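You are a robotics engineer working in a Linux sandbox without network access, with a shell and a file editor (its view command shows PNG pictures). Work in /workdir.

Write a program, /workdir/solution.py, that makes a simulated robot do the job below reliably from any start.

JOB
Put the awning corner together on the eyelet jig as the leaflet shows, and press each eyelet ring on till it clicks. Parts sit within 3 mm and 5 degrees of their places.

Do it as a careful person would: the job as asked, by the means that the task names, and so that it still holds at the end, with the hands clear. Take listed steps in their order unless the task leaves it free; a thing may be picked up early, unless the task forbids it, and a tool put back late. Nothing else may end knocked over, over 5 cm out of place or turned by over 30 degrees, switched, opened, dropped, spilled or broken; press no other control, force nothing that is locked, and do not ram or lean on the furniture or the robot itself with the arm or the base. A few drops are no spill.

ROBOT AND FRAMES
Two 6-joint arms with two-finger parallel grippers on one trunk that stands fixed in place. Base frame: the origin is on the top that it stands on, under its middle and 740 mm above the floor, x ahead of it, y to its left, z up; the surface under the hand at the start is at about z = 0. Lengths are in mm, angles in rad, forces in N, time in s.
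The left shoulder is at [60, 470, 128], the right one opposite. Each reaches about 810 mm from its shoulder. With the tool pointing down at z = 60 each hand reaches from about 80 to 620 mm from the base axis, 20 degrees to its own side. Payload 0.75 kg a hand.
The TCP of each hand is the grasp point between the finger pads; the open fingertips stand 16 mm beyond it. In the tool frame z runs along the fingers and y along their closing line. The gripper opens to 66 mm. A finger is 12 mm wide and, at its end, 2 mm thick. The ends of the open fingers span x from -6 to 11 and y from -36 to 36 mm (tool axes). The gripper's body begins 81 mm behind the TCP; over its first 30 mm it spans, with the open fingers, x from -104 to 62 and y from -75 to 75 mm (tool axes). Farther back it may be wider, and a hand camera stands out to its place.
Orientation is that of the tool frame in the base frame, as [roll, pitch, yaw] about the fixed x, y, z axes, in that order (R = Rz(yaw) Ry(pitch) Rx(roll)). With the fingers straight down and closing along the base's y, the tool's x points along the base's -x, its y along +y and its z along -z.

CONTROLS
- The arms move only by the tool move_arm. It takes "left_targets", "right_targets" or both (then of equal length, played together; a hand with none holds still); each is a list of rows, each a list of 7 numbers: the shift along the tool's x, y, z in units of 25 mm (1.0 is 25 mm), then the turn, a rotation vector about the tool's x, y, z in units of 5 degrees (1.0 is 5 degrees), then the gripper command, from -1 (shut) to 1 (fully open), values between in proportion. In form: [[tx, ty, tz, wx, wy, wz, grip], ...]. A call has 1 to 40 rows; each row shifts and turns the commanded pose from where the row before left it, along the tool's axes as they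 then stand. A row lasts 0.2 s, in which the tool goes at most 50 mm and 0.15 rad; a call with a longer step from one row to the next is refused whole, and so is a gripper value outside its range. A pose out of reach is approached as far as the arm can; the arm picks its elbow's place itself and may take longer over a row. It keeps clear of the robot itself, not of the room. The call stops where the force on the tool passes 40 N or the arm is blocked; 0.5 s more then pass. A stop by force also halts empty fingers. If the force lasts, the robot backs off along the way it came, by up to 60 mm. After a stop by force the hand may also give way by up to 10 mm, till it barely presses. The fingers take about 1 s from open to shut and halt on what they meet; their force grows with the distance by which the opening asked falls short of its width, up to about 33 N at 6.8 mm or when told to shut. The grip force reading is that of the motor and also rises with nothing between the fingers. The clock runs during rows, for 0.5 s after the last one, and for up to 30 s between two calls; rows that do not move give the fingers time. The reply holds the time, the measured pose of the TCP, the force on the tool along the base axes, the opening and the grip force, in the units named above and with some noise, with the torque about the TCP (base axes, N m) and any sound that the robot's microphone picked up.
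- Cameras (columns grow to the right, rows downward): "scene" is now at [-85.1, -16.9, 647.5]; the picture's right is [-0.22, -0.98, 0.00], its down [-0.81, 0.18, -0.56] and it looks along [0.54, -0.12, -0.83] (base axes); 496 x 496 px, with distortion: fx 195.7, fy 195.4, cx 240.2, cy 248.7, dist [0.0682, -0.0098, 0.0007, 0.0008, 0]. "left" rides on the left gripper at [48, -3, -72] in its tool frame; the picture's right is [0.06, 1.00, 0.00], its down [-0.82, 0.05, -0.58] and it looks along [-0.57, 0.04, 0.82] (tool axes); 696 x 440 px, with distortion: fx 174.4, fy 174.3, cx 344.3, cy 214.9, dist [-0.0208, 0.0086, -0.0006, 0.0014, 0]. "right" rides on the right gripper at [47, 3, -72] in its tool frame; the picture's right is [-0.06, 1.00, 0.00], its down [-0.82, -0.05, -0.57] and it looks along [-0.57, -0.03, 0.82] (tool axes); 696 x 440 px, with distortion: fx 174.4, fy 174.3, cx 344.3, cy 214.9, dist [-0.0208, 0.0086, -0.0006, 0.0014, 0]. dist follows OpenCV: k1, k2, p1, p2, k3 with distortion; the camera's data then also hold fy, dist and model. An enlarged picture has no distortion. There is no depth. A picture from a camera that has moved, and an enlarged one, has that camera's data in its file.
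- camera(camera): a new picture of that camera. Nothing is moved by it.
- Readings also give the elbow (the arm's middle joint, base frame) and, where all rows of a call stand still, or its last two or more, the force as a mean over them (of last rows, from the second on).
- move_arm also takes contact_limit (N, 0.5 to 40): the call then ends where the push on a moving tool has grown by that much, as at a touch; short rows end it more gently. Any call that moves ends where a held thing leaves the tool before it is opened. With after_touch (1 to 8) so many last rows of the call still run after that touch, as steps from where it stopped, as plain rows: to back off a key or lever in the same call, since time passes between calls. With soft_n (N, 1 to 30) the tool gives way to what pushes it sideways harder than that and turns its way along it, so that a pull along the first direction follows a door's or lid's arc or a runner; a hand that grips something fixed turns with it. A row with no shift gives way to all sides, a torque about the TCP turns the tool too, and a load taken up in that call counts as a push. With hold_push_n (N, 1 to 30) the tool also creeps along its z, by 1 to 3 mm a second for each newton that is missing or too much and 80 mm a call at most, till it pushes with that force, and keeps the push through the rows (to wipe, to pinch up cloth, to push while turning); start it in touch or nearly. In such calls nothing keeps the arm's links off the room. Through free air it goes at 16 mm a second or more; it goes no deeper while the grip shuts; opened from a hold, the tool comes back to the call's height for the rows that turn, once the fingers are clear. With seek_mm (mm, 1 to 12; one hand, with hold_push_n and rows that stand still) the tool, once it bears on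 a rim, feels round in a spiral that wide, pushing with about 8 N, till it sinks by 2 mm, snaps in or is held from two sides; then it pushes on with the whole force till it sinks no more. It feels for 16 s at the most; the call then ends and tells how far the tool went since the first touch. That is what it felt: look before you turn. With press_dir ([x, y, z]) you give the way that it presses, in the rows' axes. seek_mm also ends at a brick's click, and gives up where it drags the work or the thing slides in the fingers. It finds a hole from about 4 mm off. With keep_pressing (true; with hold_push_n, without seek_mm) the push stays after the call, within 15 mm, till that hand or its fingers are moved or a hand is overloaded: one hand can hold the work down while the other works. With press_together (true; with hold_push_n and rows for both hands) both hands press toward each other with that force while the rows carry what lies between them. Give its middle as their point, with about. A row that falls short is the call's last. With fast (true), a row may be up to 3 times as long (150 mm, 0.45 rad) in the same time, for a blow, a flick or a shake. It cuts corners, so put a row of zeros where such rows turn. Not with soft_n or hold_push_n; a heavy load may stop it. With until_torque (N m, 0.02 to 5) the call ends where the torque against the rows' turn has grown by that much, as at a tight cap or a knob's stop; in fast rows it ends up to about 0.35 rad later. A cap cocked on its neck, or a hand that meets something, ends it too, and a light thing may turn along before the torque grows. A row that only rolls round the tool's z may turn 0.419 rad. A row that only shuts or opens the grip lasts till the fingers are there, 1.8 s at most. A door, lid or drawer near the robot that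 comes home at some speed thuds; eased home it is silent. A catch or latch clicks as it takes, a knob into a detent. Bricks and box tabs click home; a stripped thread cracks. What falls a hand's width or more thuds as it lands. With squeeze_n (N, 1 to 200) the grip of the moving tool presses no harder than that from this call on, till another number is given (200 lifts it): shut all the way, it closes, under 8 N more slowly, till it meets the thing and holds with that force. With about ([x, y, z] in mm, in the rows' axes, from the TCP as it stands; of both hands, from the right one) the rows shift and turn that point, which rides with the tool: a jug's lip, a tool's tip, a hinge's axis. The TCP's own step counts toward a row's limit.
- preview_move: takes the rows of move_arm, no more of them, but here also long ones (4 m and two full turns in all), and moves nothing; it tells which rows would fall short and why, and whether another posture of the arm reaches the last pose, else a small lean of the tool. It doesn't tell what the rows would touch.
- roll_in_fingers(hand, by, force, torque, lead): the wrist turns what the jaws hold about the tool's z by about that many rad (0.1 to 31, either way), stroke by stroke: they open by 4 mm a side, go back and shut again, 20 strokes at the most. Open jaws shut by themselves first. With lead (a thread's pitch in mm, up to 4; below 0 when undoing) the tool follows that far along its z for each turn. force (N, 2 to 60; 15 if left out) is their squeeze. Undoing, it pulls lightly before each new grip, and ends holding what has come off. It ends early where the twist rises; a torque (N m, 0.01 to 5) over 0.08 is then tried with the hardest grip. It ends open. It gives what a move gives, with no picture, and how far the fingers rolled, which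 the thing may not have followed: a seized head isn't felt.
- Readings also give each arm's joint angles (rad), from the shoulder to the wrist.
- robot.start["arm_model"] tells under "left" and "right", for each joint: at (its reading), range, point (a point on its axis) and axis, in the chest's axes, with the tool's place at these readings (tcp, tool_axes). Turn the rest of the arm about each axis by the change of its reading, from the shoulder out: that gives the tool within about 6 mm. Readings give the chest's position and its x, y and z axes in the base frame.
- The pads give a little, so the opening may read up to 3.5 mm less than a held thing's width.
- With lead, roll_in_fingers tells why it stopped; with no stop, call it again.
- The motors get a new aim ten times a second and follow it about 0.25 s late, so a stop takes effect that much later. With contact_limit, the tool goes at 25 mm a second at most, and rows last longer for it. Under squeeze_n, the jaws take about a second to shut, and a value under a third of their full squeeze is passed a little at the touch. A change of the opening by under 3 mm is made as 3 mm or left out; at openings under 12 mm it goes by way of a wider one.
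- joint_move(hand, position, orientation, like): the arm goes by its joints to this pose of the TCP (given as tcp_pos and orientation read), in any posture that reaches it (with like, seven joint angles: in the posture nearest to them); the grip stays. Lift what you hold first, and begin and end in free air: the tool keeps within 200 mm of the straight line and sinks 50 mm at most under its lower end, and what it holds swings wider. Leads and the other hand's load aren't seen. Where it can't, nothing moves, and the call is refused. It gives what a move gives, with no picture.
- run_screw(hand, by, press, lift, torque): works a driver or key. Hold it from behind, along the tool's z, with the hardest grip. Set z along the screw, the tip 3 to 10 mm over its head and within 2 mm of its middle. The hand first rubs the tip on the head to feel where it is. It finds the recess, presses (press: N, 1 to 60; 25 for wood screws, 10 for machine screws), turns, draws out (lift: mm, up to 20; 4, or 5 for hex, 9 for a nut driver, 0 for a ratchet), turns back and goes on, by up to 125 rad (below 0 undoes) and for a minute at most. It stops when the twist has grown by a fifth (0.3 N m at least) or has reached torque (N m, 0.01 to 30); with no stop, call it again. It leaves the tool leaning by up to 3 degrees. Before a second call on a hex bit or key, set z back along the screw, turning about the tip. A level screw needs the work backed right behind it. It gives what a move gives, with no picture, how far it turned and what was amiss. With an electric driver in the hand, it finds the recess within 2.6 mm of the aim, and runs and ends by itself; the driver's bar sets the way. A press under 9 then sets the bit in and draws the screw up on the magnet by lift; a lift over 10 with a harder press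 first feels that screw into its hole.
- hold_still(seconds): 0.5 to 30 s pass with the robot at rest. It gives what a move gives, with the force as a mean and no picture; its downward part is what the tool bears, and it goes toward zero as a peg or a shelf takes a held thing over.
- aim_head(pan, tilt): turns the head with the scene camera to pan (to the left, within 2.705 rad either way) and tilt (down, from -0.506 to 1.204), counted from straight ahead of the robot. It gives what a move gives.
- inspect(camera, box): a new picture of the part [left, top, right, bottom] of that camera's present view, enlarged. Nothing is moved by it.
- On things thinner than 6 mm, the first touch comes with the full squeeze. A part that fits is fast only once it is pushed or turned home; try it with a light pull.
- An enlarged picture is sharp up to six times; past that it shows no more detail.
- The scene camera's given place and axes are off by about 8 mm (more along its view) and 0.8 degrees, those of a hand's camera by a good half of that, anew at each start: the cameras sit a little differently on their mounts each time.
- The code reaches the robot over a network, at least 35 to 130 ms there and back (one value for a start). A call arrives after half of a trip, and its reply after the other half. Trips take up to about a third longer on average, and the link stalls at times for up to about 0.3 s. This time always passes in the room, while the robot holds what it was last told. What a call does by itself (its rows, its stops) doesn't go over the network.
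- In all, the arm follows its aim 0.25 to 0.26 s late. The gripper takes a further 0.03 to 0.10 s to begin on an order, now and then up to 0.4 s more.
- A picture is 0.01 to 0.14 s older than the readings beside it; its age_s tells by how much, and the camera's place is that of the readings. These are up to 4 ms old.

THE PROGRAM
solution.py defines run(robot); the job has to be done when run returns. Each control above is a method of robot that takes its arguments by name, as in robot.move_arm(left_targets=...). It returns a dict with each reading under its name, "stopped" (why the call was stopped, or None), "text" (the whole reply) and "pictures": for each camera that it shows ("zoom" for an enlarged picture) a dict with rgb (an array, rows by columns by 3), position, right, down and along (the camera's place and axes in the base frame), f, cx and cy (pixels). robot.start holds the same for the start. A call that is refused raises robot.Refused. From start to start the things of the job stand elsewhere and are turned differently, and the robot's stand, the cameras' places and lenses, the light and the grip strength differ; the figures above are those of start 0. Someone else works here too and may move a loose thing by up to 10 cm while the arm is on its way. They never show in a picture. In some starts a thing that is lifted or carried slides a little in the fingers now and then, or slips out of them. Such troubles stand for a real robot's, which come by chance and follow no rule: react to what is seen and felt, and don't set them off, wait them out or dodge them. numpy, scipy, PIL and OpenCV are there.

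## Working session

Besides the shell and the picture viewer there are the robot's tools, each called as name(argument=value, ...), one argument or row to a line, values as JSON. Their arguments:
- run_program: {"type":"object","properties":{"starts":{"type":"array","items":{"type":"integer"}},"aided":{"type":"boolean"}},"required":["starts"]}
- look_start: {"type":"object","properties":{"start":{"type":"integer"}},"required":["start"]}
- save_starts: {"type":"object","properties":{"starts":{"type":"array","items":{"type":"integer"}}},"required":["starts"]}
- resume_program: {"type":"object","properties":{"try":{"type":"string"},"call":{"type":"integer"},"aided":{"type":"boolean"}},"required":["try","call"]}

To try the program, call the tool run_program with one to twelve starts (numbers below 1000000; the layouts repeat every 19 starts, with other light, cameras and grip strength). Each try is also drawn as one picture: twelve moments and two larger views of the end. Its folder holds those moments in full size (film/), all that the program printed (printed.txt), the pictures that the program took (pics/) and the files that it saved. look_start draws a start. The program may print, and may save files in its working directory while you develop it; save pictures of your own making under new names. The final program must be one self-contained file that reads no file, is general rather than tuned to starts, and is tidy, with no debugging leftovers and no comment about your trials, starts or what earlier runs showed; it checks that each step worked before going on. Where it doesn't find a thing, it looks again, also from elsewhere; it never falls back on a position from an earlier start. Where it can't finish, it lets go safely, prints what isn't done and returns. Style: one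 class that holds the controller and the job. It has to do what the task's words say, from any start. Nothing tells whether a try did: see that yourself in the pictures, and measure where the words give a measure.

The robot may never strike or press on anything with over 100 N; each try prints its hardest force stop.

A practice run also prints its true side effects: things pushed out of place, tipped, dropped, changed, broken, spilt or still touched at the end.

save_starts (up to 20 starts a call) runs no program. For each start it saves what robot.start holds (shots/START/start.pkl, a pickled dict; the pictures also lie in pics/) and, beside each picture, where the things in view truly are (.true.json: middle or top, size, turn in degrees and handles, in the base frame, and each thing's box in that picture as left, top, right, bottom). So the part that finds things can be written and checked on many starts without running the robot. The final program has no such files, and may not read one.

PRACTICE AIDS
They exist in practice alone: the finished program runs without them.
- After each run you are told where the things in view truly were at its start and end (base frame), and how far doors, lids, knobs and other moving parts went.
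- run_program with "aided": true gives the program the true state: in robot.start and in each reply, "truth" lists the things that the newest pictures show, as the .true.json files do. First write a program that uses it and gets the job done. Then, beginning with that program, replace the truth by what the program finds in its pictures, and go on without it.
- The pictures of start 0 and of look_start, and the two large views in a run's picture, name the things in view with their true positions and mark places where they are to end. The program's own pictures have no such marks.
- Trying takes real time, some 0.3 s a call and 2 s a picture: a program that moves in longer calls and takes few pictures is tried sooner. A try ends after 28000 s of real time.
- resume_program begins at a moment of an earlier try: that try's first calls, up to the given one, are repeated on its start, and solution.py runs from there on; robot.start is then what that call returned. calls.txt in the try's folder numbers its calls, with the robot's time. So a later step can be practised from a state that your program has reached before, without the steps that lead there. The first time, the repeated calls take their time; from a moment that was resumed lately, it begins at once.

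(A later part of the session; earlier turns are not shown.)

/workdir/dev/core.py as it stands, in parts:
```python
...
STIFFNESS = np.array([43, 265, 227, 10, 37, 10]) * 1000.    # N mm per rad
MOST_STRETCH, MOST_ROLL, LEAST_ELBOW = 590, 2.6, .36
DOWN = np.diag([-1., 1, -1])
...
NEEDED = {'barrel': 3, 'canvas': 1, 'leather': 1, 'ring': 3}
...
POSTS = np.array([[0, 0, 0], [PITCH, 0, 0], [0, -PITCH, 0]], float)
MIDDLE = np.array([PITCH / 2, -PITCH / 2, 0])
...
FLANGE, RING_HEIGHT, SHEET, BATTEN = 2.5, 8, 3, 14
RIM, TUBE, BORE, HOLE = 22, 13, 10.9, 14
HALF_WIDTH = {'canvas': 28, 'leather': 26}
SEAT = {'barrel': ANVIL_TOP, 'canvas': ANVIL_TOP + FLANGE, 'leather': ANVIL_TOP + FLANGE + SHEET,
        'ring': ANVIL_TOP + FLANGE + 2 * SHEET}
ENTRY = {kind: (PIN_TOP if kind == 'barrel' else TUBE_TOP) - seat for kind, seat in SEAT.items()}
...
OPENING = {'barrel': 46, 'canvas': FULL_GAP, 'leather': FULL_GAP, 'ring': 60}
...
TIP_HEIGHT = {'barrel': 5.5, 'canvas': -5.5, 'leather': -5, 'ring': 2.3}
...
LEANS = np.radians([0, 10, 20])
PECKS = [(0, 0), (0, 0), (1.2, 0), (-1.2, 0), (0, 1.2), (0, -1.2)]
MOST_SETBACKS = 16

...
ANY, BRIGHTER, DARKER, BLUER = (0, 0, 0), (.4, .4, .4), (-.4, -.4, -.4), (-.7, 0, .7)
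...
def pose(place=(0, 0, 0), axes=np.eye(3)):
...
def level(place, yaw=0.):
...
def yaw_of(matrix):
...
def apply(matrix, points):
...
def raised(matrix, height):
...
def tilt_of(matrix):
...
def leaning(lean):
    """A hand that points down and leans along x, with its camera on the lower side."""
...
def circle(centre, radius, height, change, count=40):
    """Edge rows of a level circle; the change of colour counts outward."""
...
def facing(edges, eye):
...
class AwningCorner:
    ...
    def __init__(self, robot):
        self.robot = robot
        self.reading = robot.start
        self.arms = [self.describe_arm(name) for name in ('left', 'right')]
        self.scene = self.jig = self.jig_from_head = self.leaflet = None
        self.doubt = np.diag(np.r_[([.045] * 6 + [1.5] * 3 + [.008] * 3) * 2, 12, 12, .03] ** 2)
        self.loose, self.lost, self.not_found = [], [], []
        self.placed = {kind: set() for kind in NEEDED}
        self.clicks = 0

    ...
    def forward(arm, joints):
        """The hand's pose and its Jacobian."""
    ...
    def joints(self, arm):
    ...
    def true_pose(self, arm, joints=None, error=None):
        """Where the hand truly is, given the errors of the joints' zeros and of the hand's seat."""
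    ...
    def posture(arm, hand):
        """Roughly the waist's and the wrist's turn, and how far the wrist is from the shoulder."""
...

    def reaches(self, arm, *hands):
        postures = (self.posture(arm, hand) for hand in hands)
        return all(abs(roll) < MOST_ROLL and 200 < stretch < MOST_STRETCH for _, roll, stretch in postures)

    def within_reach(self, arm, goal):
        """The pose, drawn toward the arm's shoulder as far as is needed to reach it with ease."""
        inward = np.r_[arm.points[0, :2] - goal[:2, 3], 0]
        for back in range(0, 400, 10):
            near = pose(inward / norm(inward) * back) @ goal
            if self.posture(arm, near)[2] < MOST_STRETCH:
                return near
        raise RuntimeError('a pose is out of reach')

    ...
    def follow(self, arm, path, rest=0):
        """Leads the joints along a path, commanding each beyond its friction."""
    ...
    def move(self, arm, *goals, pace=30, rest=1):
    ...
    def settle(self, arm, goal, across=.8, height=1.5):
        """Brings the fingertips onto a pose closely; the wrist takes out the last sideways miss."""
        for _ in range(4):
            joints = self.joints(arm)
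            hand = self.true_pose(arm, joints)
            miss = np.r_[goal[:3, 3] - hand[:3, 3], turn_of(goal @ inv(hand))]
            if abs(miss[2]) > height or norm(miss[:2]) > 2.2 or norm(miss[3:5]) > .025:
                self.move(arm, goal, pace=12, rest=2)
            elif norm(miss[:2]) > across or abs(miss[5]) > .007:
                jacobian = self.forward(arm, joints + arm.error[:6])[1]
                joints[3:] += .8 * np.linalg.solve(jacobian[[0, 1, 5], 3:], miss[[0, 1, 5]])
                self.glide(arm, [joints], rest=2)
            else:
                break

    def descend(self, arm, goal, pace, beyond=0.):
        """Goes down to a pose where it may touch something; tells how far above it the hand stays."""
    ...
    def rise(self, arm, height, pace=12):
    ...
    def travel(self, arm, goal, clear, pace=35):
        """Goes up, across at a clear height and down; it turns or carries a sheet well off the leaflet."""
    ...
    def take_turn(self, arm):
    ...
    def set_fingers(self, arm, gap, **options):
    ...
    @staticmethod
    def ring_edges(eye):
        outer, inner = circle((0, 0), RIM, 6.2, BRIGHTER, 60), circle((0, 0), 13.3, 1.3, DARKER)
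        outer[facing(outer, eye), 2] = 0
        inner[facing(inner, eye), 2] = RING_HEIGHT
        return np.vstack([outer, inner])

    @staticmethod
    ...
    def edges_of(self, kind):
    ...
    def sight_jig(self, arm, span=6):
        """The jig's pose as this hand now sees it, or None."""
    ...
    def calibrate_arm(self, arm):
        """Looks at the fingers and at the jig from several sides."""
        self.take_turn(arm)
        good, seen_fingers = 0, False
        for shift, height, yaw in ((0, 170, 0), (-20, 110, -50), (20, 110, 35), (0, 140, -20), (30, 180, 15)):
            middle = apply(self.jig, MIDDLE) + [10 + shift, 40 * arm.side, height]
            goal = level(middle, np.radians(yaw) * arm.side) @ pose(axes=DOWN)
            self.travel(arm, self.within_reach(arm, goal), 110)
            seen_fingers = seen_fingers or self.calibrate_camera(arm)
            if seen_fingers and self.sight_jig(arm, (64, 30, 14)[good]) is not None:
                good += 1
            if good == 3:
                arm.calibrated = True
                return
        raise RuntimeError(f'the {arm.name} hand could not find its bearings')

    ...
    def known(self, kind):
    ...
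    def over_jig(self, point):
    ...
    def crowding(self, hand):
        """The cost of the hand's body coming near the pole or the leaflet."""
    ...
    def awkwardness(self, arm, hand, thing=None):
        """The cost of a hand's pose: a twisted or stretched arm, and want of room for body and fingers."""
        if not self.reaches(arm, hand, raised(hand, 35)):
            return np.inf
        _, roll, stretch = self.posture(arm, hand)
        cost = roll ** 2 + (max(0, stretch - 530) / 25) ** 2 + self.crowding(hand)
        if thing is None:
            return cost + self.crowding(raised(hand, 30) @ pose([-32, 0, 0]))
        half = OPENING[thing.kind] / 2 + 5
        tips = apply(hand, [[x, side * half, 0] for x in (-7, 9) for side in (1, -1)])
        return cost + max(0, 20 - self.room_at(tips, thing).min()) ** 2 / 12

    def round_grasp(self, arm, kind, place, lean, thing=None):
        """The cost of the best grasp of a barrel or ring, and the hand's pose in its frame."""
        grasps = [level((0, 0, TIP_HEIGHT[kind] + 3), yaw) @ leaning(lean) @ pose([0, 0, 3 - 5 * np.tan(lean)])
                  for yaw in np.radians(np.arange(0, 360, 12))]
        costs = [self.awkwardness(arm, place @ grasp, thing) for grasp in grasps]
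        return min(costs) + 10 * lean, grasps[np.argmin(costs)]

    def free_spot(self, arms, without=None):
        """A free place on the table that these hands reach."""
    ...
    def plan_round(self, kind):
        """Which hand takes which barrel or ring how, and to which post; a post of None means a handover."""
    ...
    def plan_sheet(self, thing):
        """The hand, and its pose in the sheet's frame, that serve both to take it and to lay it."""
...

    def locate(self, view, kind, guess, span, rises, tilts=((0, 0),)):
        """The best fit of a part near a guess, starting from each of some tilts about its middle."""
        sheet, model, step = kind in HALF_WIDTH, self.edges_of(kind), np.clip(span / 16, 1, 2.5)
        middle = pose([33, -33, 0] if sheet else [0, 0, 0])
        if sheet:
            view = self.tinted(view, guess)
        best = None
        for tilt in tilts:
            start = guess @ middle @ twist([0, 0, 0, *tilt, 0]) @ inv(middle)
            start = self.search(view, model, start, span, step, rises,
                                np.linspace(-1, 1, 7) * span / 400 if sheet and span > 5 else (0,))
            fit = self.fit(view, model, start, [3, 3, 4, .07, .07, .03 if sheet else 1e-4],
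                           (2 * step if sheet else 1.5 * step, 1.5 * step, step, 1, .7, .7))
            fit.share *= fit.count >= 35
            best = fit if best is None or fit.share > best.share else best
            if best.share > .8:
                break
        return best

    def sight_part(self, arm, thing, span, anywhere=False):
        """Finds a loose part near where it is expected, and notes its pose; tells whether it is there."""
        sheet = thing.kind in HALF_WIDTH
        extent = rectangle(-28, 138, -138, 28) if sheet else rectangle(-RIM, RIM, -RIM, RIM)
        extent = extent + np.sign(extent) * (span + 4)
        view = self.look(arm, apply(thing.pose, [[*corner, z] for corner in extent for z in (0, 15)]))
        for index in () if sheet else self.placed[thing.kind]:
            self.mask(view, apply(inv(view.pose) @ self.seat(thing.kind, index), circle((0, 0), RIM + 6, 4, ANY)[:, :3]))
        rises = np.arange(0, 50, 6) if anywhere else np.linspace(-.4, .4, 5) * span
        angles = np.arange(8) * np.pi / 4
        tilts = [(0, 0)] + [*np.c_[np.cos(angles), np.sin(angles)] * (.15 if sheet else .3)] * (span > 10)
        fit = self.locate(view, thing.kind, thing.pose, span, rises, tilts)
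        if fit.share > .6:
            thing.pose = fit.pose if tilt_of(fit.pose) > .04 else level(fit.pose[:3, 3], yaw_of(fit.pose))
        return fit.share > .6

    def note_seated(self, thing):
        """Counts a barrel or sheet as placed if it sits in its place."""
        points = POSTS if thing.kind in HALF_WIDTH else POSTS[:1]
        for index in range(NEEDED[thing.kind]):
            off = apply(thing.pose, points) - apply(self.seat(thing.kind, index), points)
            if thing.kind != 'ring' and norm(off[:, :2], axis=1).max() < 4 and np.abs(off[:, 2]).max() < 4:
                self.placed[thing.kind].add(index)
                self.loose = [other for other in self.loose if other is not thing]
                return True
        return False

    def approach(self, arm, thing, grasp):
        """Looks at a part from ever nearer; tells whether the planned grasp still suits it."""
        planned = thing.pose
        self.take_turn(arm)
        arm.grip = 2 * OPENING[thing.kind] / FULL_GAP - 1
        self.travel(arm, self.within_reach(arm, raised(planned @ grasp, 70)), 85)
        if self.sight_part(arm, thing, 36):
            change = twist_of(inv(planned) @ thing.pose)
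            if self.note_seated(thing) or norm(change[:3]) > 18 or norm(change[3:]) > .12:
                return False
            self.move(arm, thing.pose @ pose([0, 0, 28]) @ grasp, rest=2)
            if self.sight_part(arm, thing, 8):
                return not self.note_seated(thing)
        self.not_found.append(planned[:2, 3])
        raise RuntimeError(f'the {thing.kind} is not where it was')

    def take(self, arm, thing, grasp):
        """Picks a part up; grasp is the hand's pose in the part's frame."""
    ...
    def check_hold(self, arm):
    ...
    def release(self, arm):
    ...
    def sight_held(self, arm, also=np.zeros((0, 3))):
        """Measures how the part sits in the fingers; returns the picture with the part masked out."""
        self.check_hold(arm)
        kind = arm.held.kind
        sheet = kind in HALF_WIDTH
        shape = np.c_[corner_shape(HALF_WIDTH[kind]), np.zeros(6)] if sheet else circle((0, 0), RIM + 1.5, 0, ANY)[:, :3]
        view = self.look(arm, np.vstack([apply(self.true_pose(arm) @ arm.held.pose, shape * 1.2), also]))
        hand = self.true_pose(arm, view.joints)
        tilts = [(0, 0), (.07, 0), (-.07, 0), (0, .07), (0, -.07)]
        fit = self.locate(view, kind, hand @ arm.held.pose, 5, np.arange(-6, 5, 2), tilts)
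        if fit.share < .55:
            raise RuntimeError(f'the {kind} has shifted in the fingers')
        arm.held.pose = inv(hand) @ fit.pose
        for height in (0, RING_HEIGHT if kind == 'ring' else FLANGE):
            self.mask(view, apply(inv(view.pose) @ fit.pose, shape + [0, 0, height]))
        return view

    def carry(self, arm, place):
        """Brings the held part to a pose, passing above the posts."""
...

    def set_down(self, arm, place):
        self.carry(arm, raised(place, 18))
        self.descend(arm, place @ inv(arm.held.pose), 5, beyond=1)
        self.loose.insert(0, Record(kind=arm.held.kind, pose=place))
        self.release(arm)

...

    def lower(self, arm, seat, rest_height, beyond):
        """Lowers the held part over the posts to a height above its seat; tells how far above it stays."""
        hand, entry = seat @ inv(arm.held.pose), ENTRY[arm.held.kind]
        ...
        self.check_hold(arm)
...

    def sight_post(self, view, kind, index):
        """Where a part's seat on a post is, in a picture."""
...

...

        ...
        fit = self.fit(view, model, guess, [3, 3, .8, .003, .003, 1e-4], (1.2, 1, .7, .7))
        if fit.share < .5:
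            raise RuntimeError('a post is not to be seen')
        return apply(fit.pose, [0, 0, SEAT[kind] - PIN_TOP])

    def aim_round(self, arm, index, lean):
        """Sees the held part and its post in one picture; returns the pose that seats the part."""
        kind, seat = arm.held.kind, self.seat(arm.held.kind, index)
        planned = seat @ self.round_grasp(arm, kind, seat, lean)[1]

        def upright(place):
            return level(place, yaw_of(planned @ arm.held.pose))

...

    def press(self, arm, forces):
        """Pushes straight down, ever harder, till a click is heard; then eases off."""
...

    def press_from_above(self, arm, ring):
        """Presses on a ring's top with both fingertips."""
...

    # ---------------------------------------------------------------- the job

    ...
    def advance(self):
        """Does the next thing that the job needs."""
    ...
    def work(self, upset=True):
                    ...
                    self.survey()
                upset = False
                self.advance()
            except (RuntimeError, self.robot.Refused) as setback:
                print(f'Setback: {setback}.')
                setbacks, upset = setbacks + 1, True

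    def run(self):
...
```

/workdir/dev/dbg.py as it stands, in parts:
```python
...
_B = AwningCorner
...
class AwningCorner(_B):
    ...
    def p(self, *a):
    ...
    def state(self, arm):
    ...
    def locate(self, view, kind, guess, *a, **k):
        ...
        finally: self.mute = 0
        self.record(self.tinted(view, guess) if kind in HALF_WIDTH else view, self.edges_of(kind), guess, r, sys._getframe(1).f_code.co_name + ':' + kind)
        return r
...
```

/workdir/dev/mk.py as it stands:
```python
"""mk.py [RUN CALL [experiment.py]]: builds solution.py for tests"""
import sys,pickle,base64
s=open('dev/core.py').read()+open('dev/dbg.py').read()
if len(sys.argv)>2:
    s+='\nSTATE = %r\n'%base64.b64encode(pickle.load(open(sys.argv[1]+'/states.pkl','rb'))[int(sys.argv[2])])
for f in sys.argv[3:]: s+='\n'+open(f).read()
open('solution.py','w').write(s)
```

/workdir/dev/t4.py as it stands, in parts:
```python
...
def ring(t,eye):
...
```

```bash
cd /workdir; awk -F'[][ ]' '$2>=88 && $2<=122' runs/016_start3/trace.txt | cut -c1-200; echo; grep -A22 "APPROACH canvas" runs/017_start46/trace.txt | cut -c1-200;  python3 dev/sheet.py 3 600 runs/016_start3/fit0{28,29,30,31,32,33}.jpg runs/017_start46/fit0{27,28,29}.jpg
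```

```text
[88 t126.0]   settle 3 from [-0.   -0.6  -2.22] to [-0.    0.16  0.16] [-0.   -0.02 -0.08] bias [ 0.  3. -9. -0.  7. -0.]
[89 t128.1] LOWER barrel short 1.31 side [-0.61 -0.25] left at [375.99   5.95  35.98] tilt [-1.84  2.97] F [4.6, -5.3, 3.7] gap 24.8 18.3
[93 t131.8]  fit25 sight_part:barrel share 0.95 n 95 at [375.99   6.02  30.64] tilt [-0.05  0.12] yaw 11.61 d [-0.64 -0.43 -0.09]
[93 t131.8] CHECKPOINT 93
[95 t135.1]  fit26 sight_jig share 0.78 n 222 at [265.61   6.39   0.7 ] tilt [ 0.26 -0.32] yaw -0.26 d [-0.66 -0.16  0.7 ]
[95 t135.1]   learn res [-0.46 -0.09  0.55] [0.23 0.21 0.03] dq [-0.8 -0.5  0.7  1.6 -1.3  2.7] jig [265.89   5.65]
[95 t135.1] APPROACH canvas left [326.44 317.47  14.  ] yaw 0 lean [0. 0.] posture [ -0.46   0.46 359.08] crowd 0.0
[97 t138.6]  fit27 sight_part:canvas share 0.82 n 136 at [319.15 320.96  11.68] tilt [0.4  0.22] yaw -0.21 d [-7.29  3.49 -2.32]
[99 t140.8]  fit28 sight_part:canvas share 0.77 n 118 at [319.18 321.04  12.25] tilt [0.24 0.22] yaw -0.29 d [0.03 0.08 0.57]
[100 t142.2]   settle 0 from [-0.27 -0.84 -0.5 ] to [-0.27 -0.84 -0.5 ] [-0.18 -0.11  0.11] bias [ 0. -1. -2. -0.  1. -2.]
[104 t147.4]   took left at [359.88 320.92  25.83] tilt [-0.01  0.06] F [-0.2, 0.7, -3.4] gap 55.4 17.9 tips in part [39.97 -0.02 -5.56]
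[106 t152.0]  fit29 sight_held:canvas share 0.76 n 94 at [263.18   6.68  61.28] tilt [-3.23 -0.17] yaw -0.52 d [-1.47  0.11 -4.8 ]
[106 t152.0]   held [41.27 -0.06 -3.37] change [-1.43  0.08 -4.81] [-0.01 -3.64 -0.07]
[108 t154.8]   settle 1 from [-1.17 -1.92  1.54] to [-0.09  0.28  0.1 ] [-0.03 -0.01  0.01] bias [ 1. -1. -4.  1.  1. -0.]
[109 t156.5] LOWER canvas short 1.53 side [-0.13 -1.42] left at [306.68   3.83  40.25] tilt [-3.8  -0.12] F [0.4, -0.7, 0.0] gap 55.4 18.1
[110 t156.5]  fit30 sight_held:canvas share 0.73 n 90 at [265.78   3.98  43.21] tilt [-0.38  1.46] yaw -0.5 d [-0.   -0.05 -0.37]
[110 t156.5]   held [41.24  0.34 -3.29] change [-0.   -0.05 -0.37] [-1.33 -0.41 -0.38]
[112 t158.1]  fit31 sight_held:canvas share 0.77 n 95 at [265.56   5.46  67.11] tilt [ 0.2  -1.11] yaw 0.11 d [0.02 0.12 0.11]
[112 t158.1]   held [41.24 -0.01 -3.28] change [0.02 0.12 0.11] [0.93 0.18 0.25]
[113 t159.7]   settle 0 from [0.06 0.18 1.47] to [0.06 0.18 1.47] [ 0.12 -0.06  0.1 ] bias [ 1. -0. -6.  1.  2.  0.]
[114 t161.3] LOWER canvas short -0.76 side [0.69 0.  ] left at [307.47   5.26  38.06] tilt [-4.17  0.41] F [0.1, -1.4, 1.3] gap 55.4 18.5
[115 t161.3]  fit32 sight_held:canvas share 0.68 n 94 at [266.83   4.51  35.53] tilt [-3.15 -0.67] yaw -0.21 d [ 0.58 -0.47 -5.9 ]
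[115 t161.3]   held [40.72  0.47  0.23] change [ 0.61 -0.46 -5.9 ] [ 0.7  -3.36 -0.  ]
[120 t166.7]  fit33 sight_part:canvas share 0.64 n 104 at [266.41   4.07  31.21] tilt [-0.46  0.36] yaw -0.17 d [ 0.86 -1.37 -1.83]
[120 t166.7] CHECKPOINT 120

[85 t126.4] APPROACH canvas left [187.67 313.44  14.  ] yaw -16 lean [0. 0.] posture [ -0.78   0.5  258.32] crowd 0.0
[87 t130.5]  fit25 sight_part:canvas share 0.84 n 137 at [191.04 308.17   9.94] tilt [-0.18  0.51] yaw -17.39 d [ 3.38 -5.27 -4.06]
[89 t132.8]  fit26 sight_part:canvas share 0.78 n 112 at [190.84 308.31  11.25] tilt [-0.14  0.44] yaw -17.46 d [-0.2   0.13  1.31]
[90 t134.0]   settle 0 from [0.34 0.   0.13] to [0.34 0.   0.13] [-0.08  0.07  0.09] bias [ 0. -5.  5.  0. -1.  1.]
[94 t139.7]   took left at [229.97 296.21  26.21] tilt [-0.25 -0.01] F [0.0, -1.3, -2.1] gap 55.4 18.0 tips in part [40.56  0.16 -5.52]
[96 t144.1]  fit27 sight_held:canvas share 0.74 n 87 at [206.77 -44.99  65.73] tilt [-0.66  0.26] yaw 0.03 d [-0.25  0.23  0.52]
[96 t144.1]   held [40.75 -0.04 -6.37] change [-0.24  0.23  0.53] [-0.44 -0.46  0.04]
[101 t150.5]   settle 4 from [-0.11 -1.04  0.65] to [-0.14  1.61 -2.02] [ 0.14  0.15 -0.12] bias [-0. -6. 10.  1. -4.  1.]
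[102 t152.5] LOWER canvas short 4.6 side [-0.14 -2.73] left at [248.64 -46.72  39.78] tilt [-0.73 -0.04] F [-0.7, 0.8, 9.4] gap 55.4 17.6
[103 t152.5]  fit28 sight_held:canvas share 0.70 n 81 at [207.54 -46.89  46.31] tilt [0.86 0.41] yaw 0.86 d [-0.39  0.04  0.58]
[103 t152.5]   held [41.24 -0.21 -6.35] change [-0.39  0.04  0.58] [-0.04  0.85  0.18]
[105 t154.1]  fit29 sight_held:canvas share 0.65 n 75 at [209.19 -44.98  64.41] tilt [ 0.08 -0.25] yaw 0.43 d [-0.06 -0.13 -0.21]
[105 t154.1]   held [41.28 -0.11 -6.22] change [-0.06 -0.13 -0.21] [-0.03 -0.12  0.04]
[107 t156.8]   settle 1 from [ 0.21 -1.18  2.78] to [-0.   -0.29  1.56] [-0.1   0.03 -0.  ] bias [ 1. -7.  9. -0. -2.  1.]
[108 t158.4] LOWER canvas short -0.62 side [-0.76  1.24] left at [248.54 -43.16  34.71] tilt [-0.09  0.91] F [0.2, -0.1, 1.2] gap 55.4 18.3
[109 t158.4]  fit30 sight_held:canvas share 0.71 n 82 at [207.46 -42.95  40.68] tilt [ 0.22 -0.19] yaw 0.19 d [-0.15  0.13 -0.2 ]
[109 t158.4]   held [41.45 -0.25 -5.93] change [-0.15  0.13 -0.2 ] [-0.32  0.14  0.07]
[114 t163.9]  fit31 sight_part:canvas share 0.63 n 94 at [207.81 -43.96  31.15] tilt [-0.44  0.55] yaw -0.03 d [-0.21  0.5  -1.14]
[114 t163.9] CHECKPOINT 114
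[117 t172.0]  fit32 sight_jig share 0.74 n 186 at [208.48 -44.49   0.56] tilt [-0.2   0.09] yaw 0.15 d [ 0.46  0.05 -0.64]
[117 t172.0]   learn res [ 0.12 -0.04  0.1 ] [-0.06 -0.16 -0.2 ] dq [ 0.3 -0.6  0.6  1.2 -1.2 -2.7] jig [208.88 -43.3 ]
[117 t172.0] APPROACH leather right [ 349.83 -366.86   14.  ] yaw -36 lean [0. 0.] posture [  0.23  -0.86 348.03] crowd 1.1
[119 t176.0]  fit33 sight_part:leather share 0.91 n 146 at [ 352.52 -362.3    12.52] tilt [-0.34  0.57] yaw -35.43 d [ 2.69  4.55 -1.48]
```

View /workdir/dev/a.png

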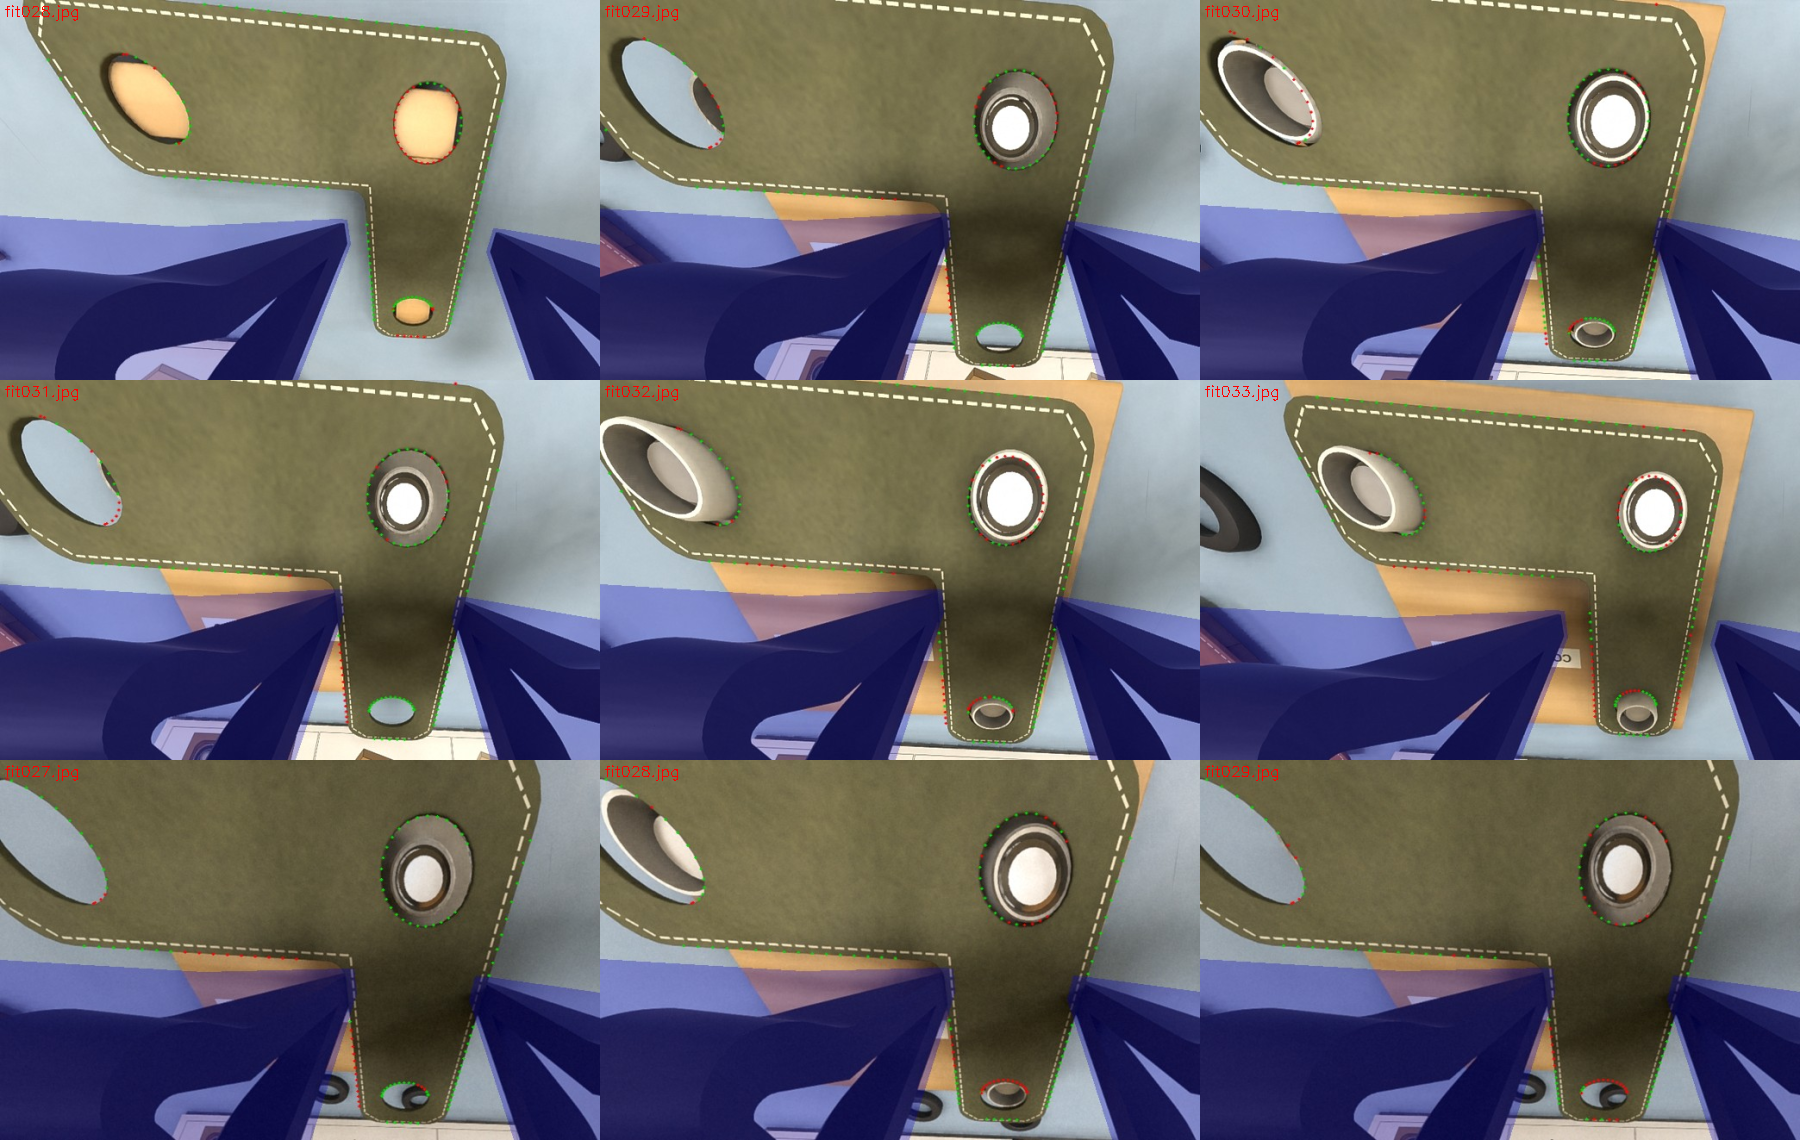

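```bash
cd /workdir; python3 dev/sheet.py 3 600 runs/017_start46/fit047.jpg runs/017_start45/fit045.jpg runs/017_start47/fit040.jpg runs/017_start40/fit021.jpg runs/017_start44/fit016.jpg runs/017_start48/fit022.jpg runs/017_start45/fit012.jpg runs/016_start1/fit018.jpg runs/016_start3/fit010.jpg
```

```text
(no output)
```

View /workdir/dev/a.png

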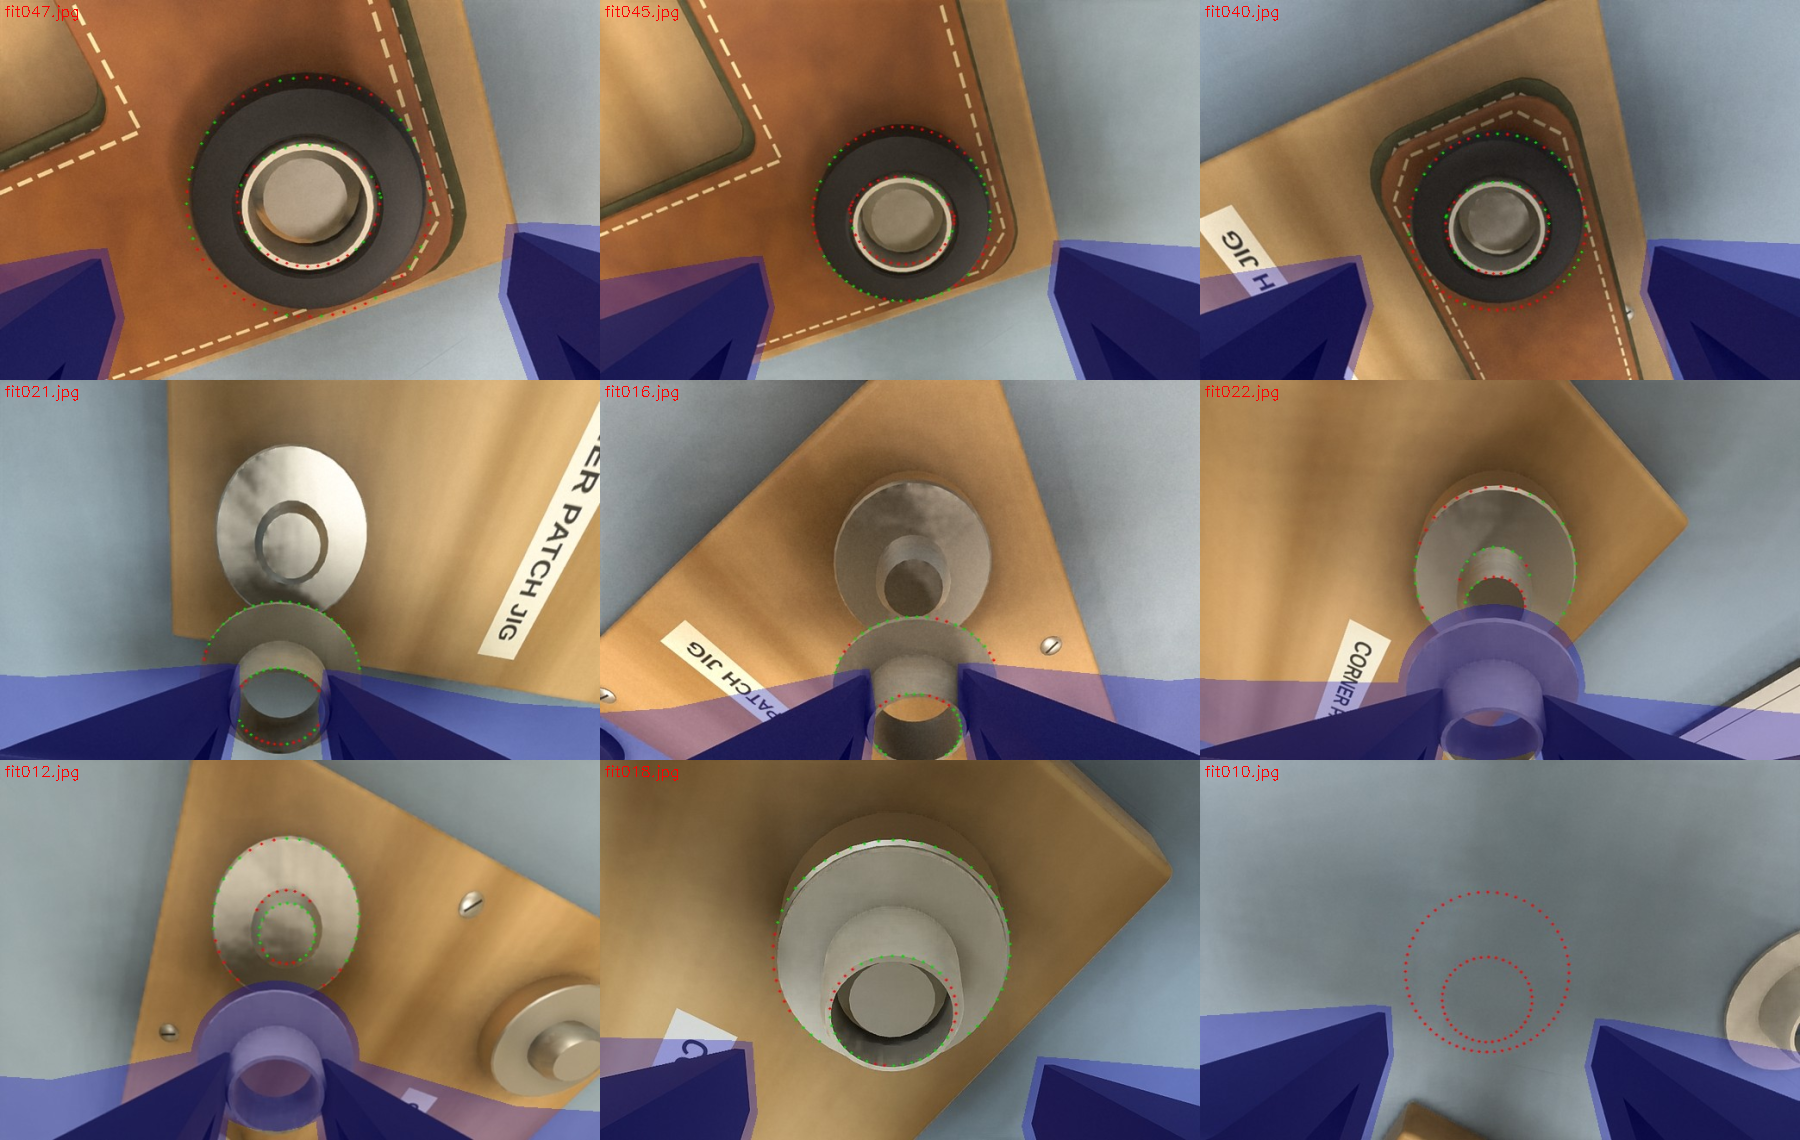

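```bash
cd /workdir; cp dev/core.py dev/core_v2.py; cat > dev/ed.py <<'EOF'
def edit(pairs, path='/workdir/dev/core.py'):
    s=open(path).read()
    for a,b in pairs:
        if isinstance(a,tuple):
            i=s.index(a[0]);j=s.index(a[1],i);s=s[:i]+b+s[j:]
        else:
            assert s.count(a)==1,(s.count(a),a);s=s.replace(a,b)
    open(path,'w').write(s);compile(s,path,'exec')
EOF
python3 - <<'EOF'
import sys;sys.path.insert(0,'dev')
from ed import edit
edit([
("PECKS = [(0, 0), (0, 0), (1.2, 0), (-1.2, 0), (0, 1.2), (0, -1.2)]\n","PECKS = [(0, 0), (0, 0), (1.8, 0), (-1.8, 0), (0, 1.8), (0, -1.8)]\nTHREADING = 6.5\n"),
("        self.loose, self.lost, self.not_found = [], [], []\n","        self.loose, self.lost, self.not_found = [], [], []\n        self.tried, self.failed = [], []\n"),
(("    def reaches(self","    def within_reach"),'''    def reaches(self, arm, hand):
        """Whether the arm takes a pose with ease, clear of its own base."""
        _, roll, stretch = self.posture(arm, hand)
        nearest = 135 + min(80, 150 * abs(roll) + 400 * tilt_of(hand @ pose(axes=DOWN)))
        return abs(roll) < MOST_ROLL and stretch < MOST_STRETCH and norm(hand[:2, 3] - arm.points[0, :2]) > nearest

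'''),
("        if not self.reaches(arm, hand, raised(hand, 35)):\n","        if not (self.reaches(arm, hand) and self.reaches(arm, raised(hand, 35))):\n"),
("        cost = roll ** 2 + (max(0, stretch - 530) / 25) ** 2 + self.crowding(hand)\n",
"""        cost = roll ** 2 + (max(0, stretch - 530) / 25) ** 2 + self.crowding(hand)
        cost += 8 * sum(other is arm and norm(failed[:3, 3] - hand[:3, 3]) < 25
                        and norm(failed[:3, :3] - hand[:3, :3]) < .6 for other, failed in self.failed)
"""),
("a twisted or stretched arm, and want of room for body and fingers.","a twisted or stretched arm, want of room, and failures there."),
("""        grasps = [level((0, 0, TIP_HEIGHT[kind] + 3), yaw) @ leaning(lean) @ pose([0, 0, 3 - 5 * np.tan(lean)])
                  for yaw in np.radians(np.arange(0, 360, 12))]
""","""        outward = self.posture(arm, place @ pose(axes=DOWN))[0] - yaw_of(place)
        grasps = [level((0, 0, TIP_HEIGHT[kind] + 3), yaw) @ leaning(lean) @ pose([0, 0, 3 - 5 * np.tan(lean)])
                  for yaw in outward + np.radians(np.arange(0, 360, 12))]
"""),
("        for _ in range(4):\n            joints = self.joints(arm)\n","        for _ in range(7):\n            joints = self.joints(arm)\n"),
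("""    def ring_edges(eye):
        outer, inner = circle((0, 0), RIM, 6.2, BRIGHTER, 60), circle((0, 0), 13.3, 1.3, DARKER)
        outer[facing(outer, eye), 2] = 0
        inner[facing(inner, eye), 2] = RING_HEIGHT
        return np.vstack([outer, inner])
""","""    def ring_outline(eye):
        outer = circle((0, 0), RIM, 6.2, BRIGHTER, 60)
        outer[facing(outer, eye), 2] = 0
        return outer

    def ring_edges(self, eye):
        inner = circle((0, 0), 13.3, 1.3, DARKER)
        inner[facing(inner, eye), 2] = RING_HEIGHT
        return np.vstack([self.ring_outline(eye), inner])
"""),
("def locate(self, view, kind, guess, span, rises, tilts=((0, 0),)):","def locate(self, view, kind, guess, span, rises, tilts, model=None):"),
("kind in HALF_WIDTH, self.edges_of(kind), np.clip","kind in HALF_WIDTH, model or self.edges_of(kind), np.clip"),
("fit.share *= fit.count >= 35","fit.share *= fit.count >= 26"),
(("        fit = self.locate(view, thing.kind, thing.pose, span, rises, tilts)","    def approach"),'''        fit = self.locate(view, thing.kind, thing.pose, span, rises, tilts)
        if thing.kind == 'ring' and fit.share < .8 and self.over_jig(thing.pose[:3, 3]):
            fit = self.locate(view, thing.kind, thing.pose, span, rises, tilts, self.ring_outline)
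        seen = fit.share > (.5 if span < 6 else .6)
        if seen:
            thing.pose = fit.pose if tilt_of(fit.pose) > .04 else level(fit.pose[:3, 3], yaw_of(fit.pose))
        return seen

    def place_of(self, thing):
        """The index of the place in which a part sits, or None."""
        points = POSTS if thing.kind in HALF_WIDTH else POSTS[:1]
        for index in range(NEEDED[thing.kind]):
            off = apply(thing.pose, points) - apply(self.seat(thing.kind, index), points)
            if norm(off[:, :2], axis=1).max() < 4 and np.abs(off[:, 2]).max() < (6 if thing.kind == 'ring' else 4.5):
                return index
        return None

    def note_seated(self, thing):
        """Counts a barrel or sheet as placed if it sits in its place."""
        index = self.place_of(thing)
        if index is None or thing.kind == 'ring':
            return False
        self.note_placed(thing, index)
        return True

    def note_placed(self, thing, index):
        self.placed[thing.kind].add(index)
        self.loose = [other for other in self.loose if other is not thing]

'''),
("        self.take_turn(arm)\n        arm.grip = 2 * OPENING[thing.kind]","        self.take_turn(arm)\n        self.tried = [(arm, planned @ grasp)]\n        arm.grip = 2 * OPENING[thing.kind]"),
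("        if fit.share < .55:\n            raise RuntimeError(f'the {kind} has shifted","        if fit.share < .5:\n            raise RuntimeError(f'the {kind} has shifted"),
(("    def lower(self","    def sight_post"),'''    def thread(self, arm, seat):
        """Lowers the held part a little way over its posts, circling so that it finds them."""
        entry = raised(seat @ inv(arm.held.pose), ENTRY[arm.held.kind])
        self.move(arm, raised(entry, 14), raised(entry, 4.5), pace=10, rest=2)
        self.settle(arm, raised(entry, 4.5), height=2)
        here = self.true_pose(arm)
        path = self.path(arm, [raised(here, entry[2, 3] - here[2, 3])], 3)
        start, jacobian = path[-1], self.forward(arm, path[-1] + arm.error[:6])[1]
        yielding = jacobian[2] / STIFFNESS
        up = (np.linalg.solve(jacobian, np.eye(6)[2]) + yielding / (jacobian[2] @ yielding)) / 2
        for step, depth in enumerate(np.linspace(0, THREADING, 19)[1:]):
            aside = .5 * depth * np.array([np.cos(step * np.pi / 3), np.sin(step * np.pi / 3), 0])
            path.append(start - depth * up + np.r_[0, 0, 0, np.linalg.solve(jacobian[[0, 1, 5], 3:], aside)])
        self.follow(arm, path + [start - THREADING * up], rest=2)
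        self.check_hold(arm)

    def above_seat(self, arm, seat):
        """How far the held part's highest hole is above its seat."""
        holes = POSTS if arm.held.kind in HALF_WIDTH else POSTS[:1]
        return apply(inv(seat) @ self.true_pose(arm) @ arm.held.pose, holes)[:, 2].max()

'''),
("        planned = seat @ self.round_grasp(arm, kind, seat, lean)[1]\n","        planned = seat @ self.round_grasp(arm, kind, seat, lean)[1]\n        self.tried = [(arm, planned)]\n"),
(("    def press_from_above","    # ---------------------------------------------------------------- the job"),'''    def press_from_above(self, arm, ring, index):
        """Presses a ring that lies on its barrel home with both fingertips."""
        clicks, hand = self.clicks, self.true_pose(arm)
        lowest = apply(hand, [np.clip(-50 * hand[2, 0], -5, 5), 0, 0])
        top = pose(apply(ring.pose, [0, 0, RING_HEIGHT]) - lowest) @ hand
        self.set_fingers(arm, 32)
        self.move(arm, raised(top, 5), pace=10, rest=2)
        self.settle(arm, raised(top, 5), height=2)
        self.descend(arm, top, 3, beyond=3)
        self.press(arm, range(16, 38, 4))
        self.rise(arm, 30)
        if self.clicks == clicks:
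            raise RuntimeError('the ring does not click')
        self.note_placed(ring, index)

    def place_round(self, kind):
        step = self.plan_round(kind)
        arm, thing, index = step.arm, step.thing, step.index
        if not self.approach(arm, thing, step.grasp):
            return
        if self.place_of(thing) is not None:
            return self.press_from_above(arm, thing, self.place_of(thing))
        self.take(arm, thing, step.grasp)
        if index is None:
            spot = self.free_spot(self.arms)
            hand = spot @ self.round_grasp(arm, kind, spot, step.lean, thing)[1]
            return self.set_down(arm, level(spot[:3, 3], yaw_of(hand @ arm.held.pose)))
        clicks = self.clicks
        for miss in PECKS:
            seat = self.aim_round(arm, index, step.lean)
            self.thread(arm, pose([*miss, 0]) @ seat)
            self.press(arm, [10])
            if self.above_seat(arm, seat) < ENTRY[kind] - 3.5:
                break
        else:
            raise RuntimeError(f'the {kind} does not go onto its post')
        if kind == 'ring' and self.clicks == clicks:
            self.press(arm, range(16, 32, 4))
        self.release(arm)
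        thing.pose = seat
        if not self.sight_part(arm, thing, 5) or self.place_of(thing) != index:
            self.lost.append(seat[:3, 3])
            if kind == 'barrel' or self.clicks == clicks:
                raise RuntimeError(f'the {kind} does not sit on its post')
        if kind == 'ring' and self.clicks == clicks:
            return self.press_from_above(arm, thing, index)
        self.note_placed(thing, index)

    def place_sheet(self, kind):
        thing = self.known(kind)[0]
        arm, grasp = self.plan_sheet(thing)
        seat = self.seat(kind)
        if not self.over_jig(apply(thing.pose, MIDDLE)):
            self.take_turn(arm)
            arm.grip = 1.
            self.travel(arm, raised(seat @ grasp, 34), 85)
            jig = self.sight_jig(arm)
            seat = self.seat(kind) if jig is None else jig @ pose([0, 0, SEAT[kind]])
        if not self.approach(arm, thing, grasp):
            return
        self.take(arm, thing, grasp)
        self.tried = [(arm, seat @ grasp)]
        for miss in PECKS:
            self.carry(arm, raised(seat, ENTRY[kind] + 18))
            self.sight_held(arm)
            self.thread(arm, pose([*miss, 0]) @ seat)
            self.sight_held(arm)
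            if self.above_seat(arm, seat) < ENTRY[kind] - 2:
                break
        else:
            raise RuntimeError(f'the {kind} does not go over the barrels')
        if kind == 'canvas':
            self.descend(arm, seat @ inv(arm.held.pose), 3, beyond=1)
        self.release(arm)
        thing.pose = seat
        if not (self.sight_part(arm, thing, 5) and self.note_seated(thing)):
            raise RuntimeError(f'the {kind} does not lie flat')

'''),
("""                upset = False
                self.advance()
""","""                upset, self.tried = False, []
                self.advance()
"""),
("""                setbacks, upset = setbacks + 1, True
""","""                self.failed += self.tried
                setbacks, upset = setbacks + 1, True
"""),
])
edit([
(("    def lower(self","    def set_down"),'''    def thread(self, arm, seat):
        _B.thread(self, arm, seat); self.p('LOWER', arm.held.kind, 'short', round(self.above_seat(arm, seat) - ENTRY[arm.held.kind] + THREADING,2), 'side', (self.true_pose(arm) @ arm.held.pose)[:2,3]-seat[:2,3], self.state(arm))
    def above_seat(self, arm, seat):
        r = _B.above_seat(self, arm, seat)
        if sys._getframe(1).f_code.co_name != 'thread': self.p('  above seat', round(r,1))
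        return r
'''),
("self.edges_of(kind), guess, r,","a[3] if len(a) > 3 else self.edges_of(kind), guess, r,"),
],'dev/dbg.py')
EOF
python3 dev/t2.py 6 12 2 | cut -c1-150; python3 dev/mk.py
```

```text
== 2 [156.  56.] 408.0 [('c', 200, 373), ('l', 271, -284), ('r', 333, -165), ('r', 225, -196), ('r', 9, -111), ('b', 170, 141), ('b', 333, 149), ('b',
   barrel left [170. 141.] -> 0 lean 0 cost 1 (roll0 st362 cr0) (roll0 st445 cr0)
   barrel left [333. 149.] -> 1 lean 0 cost 5 (roll-107 st431 cr1) (roll0 st481 cr0)
   barrel left [348.  56.] -> 2 lean 0 cost 10 (roll-119 st511 cr3) (roll0 st549 cr0)
   canvas left grip [  0. -41.] lean 0.0 flip 0 (roll-18 st232 cr0) (roll-12 st481 cr0)
   leather right grip [41.  0.] lean 0.0 flip 0 (roll-54 st320 cr0) (roll-75 st557 cr0)
   ring right [ 225. -196.] -> 2 lean 0 cost 2 (roll-0 st336 cr0) (roll-0 st449 cr0)
   ring right [ 333. -165.] -> 0 lean 0 cost 8 (roll119 st418 cr0) (roll-0 st553 cr0)
   ring right [   9. -111.] -> 1 lean 20 cost 32 (roll70 st342 cr20) (roll-0 st508 cr0)
   time 0.5
== 6 [235. -46.] 492.0 [('c', 314, 313), ('l', 405, -371), ('r', 216, -393), ('r', 323, -268), ('r', 440, -169), ('b', 89, 200), ('b', 335, 52), ('b',
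   barrel left [ 89. 200.] -> 0 lean 0 cost 4 (roll1 st290 cr0) (roll0 st562 cr0)
   barrel left [428.  18.] -> 1 lean 20 cost 10 (roll0 st519 cr2) (roll0 st531 cr0)
   barrel right [335.  52.] -> 2 lean 10 cost 8 (roll-0 st564 cr0) (roll-0 st347 cr0)
   canvas left grip [41.  0.] lean 0.0 flip 0 (roll42 st344 cr0) (roll67 st573 cr0)
   leather right grip [41.  0.] lean 16.0 flip 0 (roll-33 st357 cr0) (roll-69 st466 cr0)
   ring right [ 216. -393.] -> 2 lean 0 cost 2 (roll-0 st199 cr0) (roll-0 st384 cr0)
   ring right [ 323. -268.] -> 0 lean 0 cost 2 (roll-0 st346 cr0) (roll-0 st479 cr0)
   ring right [ 440. -169.] -> 1 lean 20 cost 15 (roll-42 st437 cr6) (roll-0 st455 cr0)
   time 0.4
== 12 [223. -50.] 462.0 [('c', 299, 262), ('l', 223, -406), ('r', 309, -270), ('r', 408, -115), ('r', 148, -266), ('b', 210, 147), ('b', 396, 54), ('b
   barrel left [210. 147.] -> 0 lean 0 cost 4 (roll0 st371 cr0) (roll0 st562 cr0)
   barrel left [396.  54.] -> 1 lean 20 cost 9 (roll0 st471 cr1) (roll0 st529 cr0)
   barrel right [418. -28.] -> 2 lean 20 cost 22 (roll-54 st531 cr12) (roll-1 st301 cr0)
   canvas left grip [41.  0.] lean 0.0 flip 0 (roll36 st364 cr0) (roll68 st572 cr0)
   leather right grip [41.  0.] lean 0.0 flip 0 (roll-14 st238 cr0) (roll-64 st483 cr0)
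   ring right [ 148. -266.] -> 2 lean 0 cost 1 (roll-1 st242 cr0) (roll-0 st376 cr0)
   ring right [ 309. -270.] -> 0 lean 0 cost 2 (roll-0 st335 cr0) (roll-0 st471 cr0)
   ring right [ 408. -115.] -> 1 lean 0 cost 13 (roll132 st503 cr7) (roll-0 st520 cr0)
   time 0.5
```

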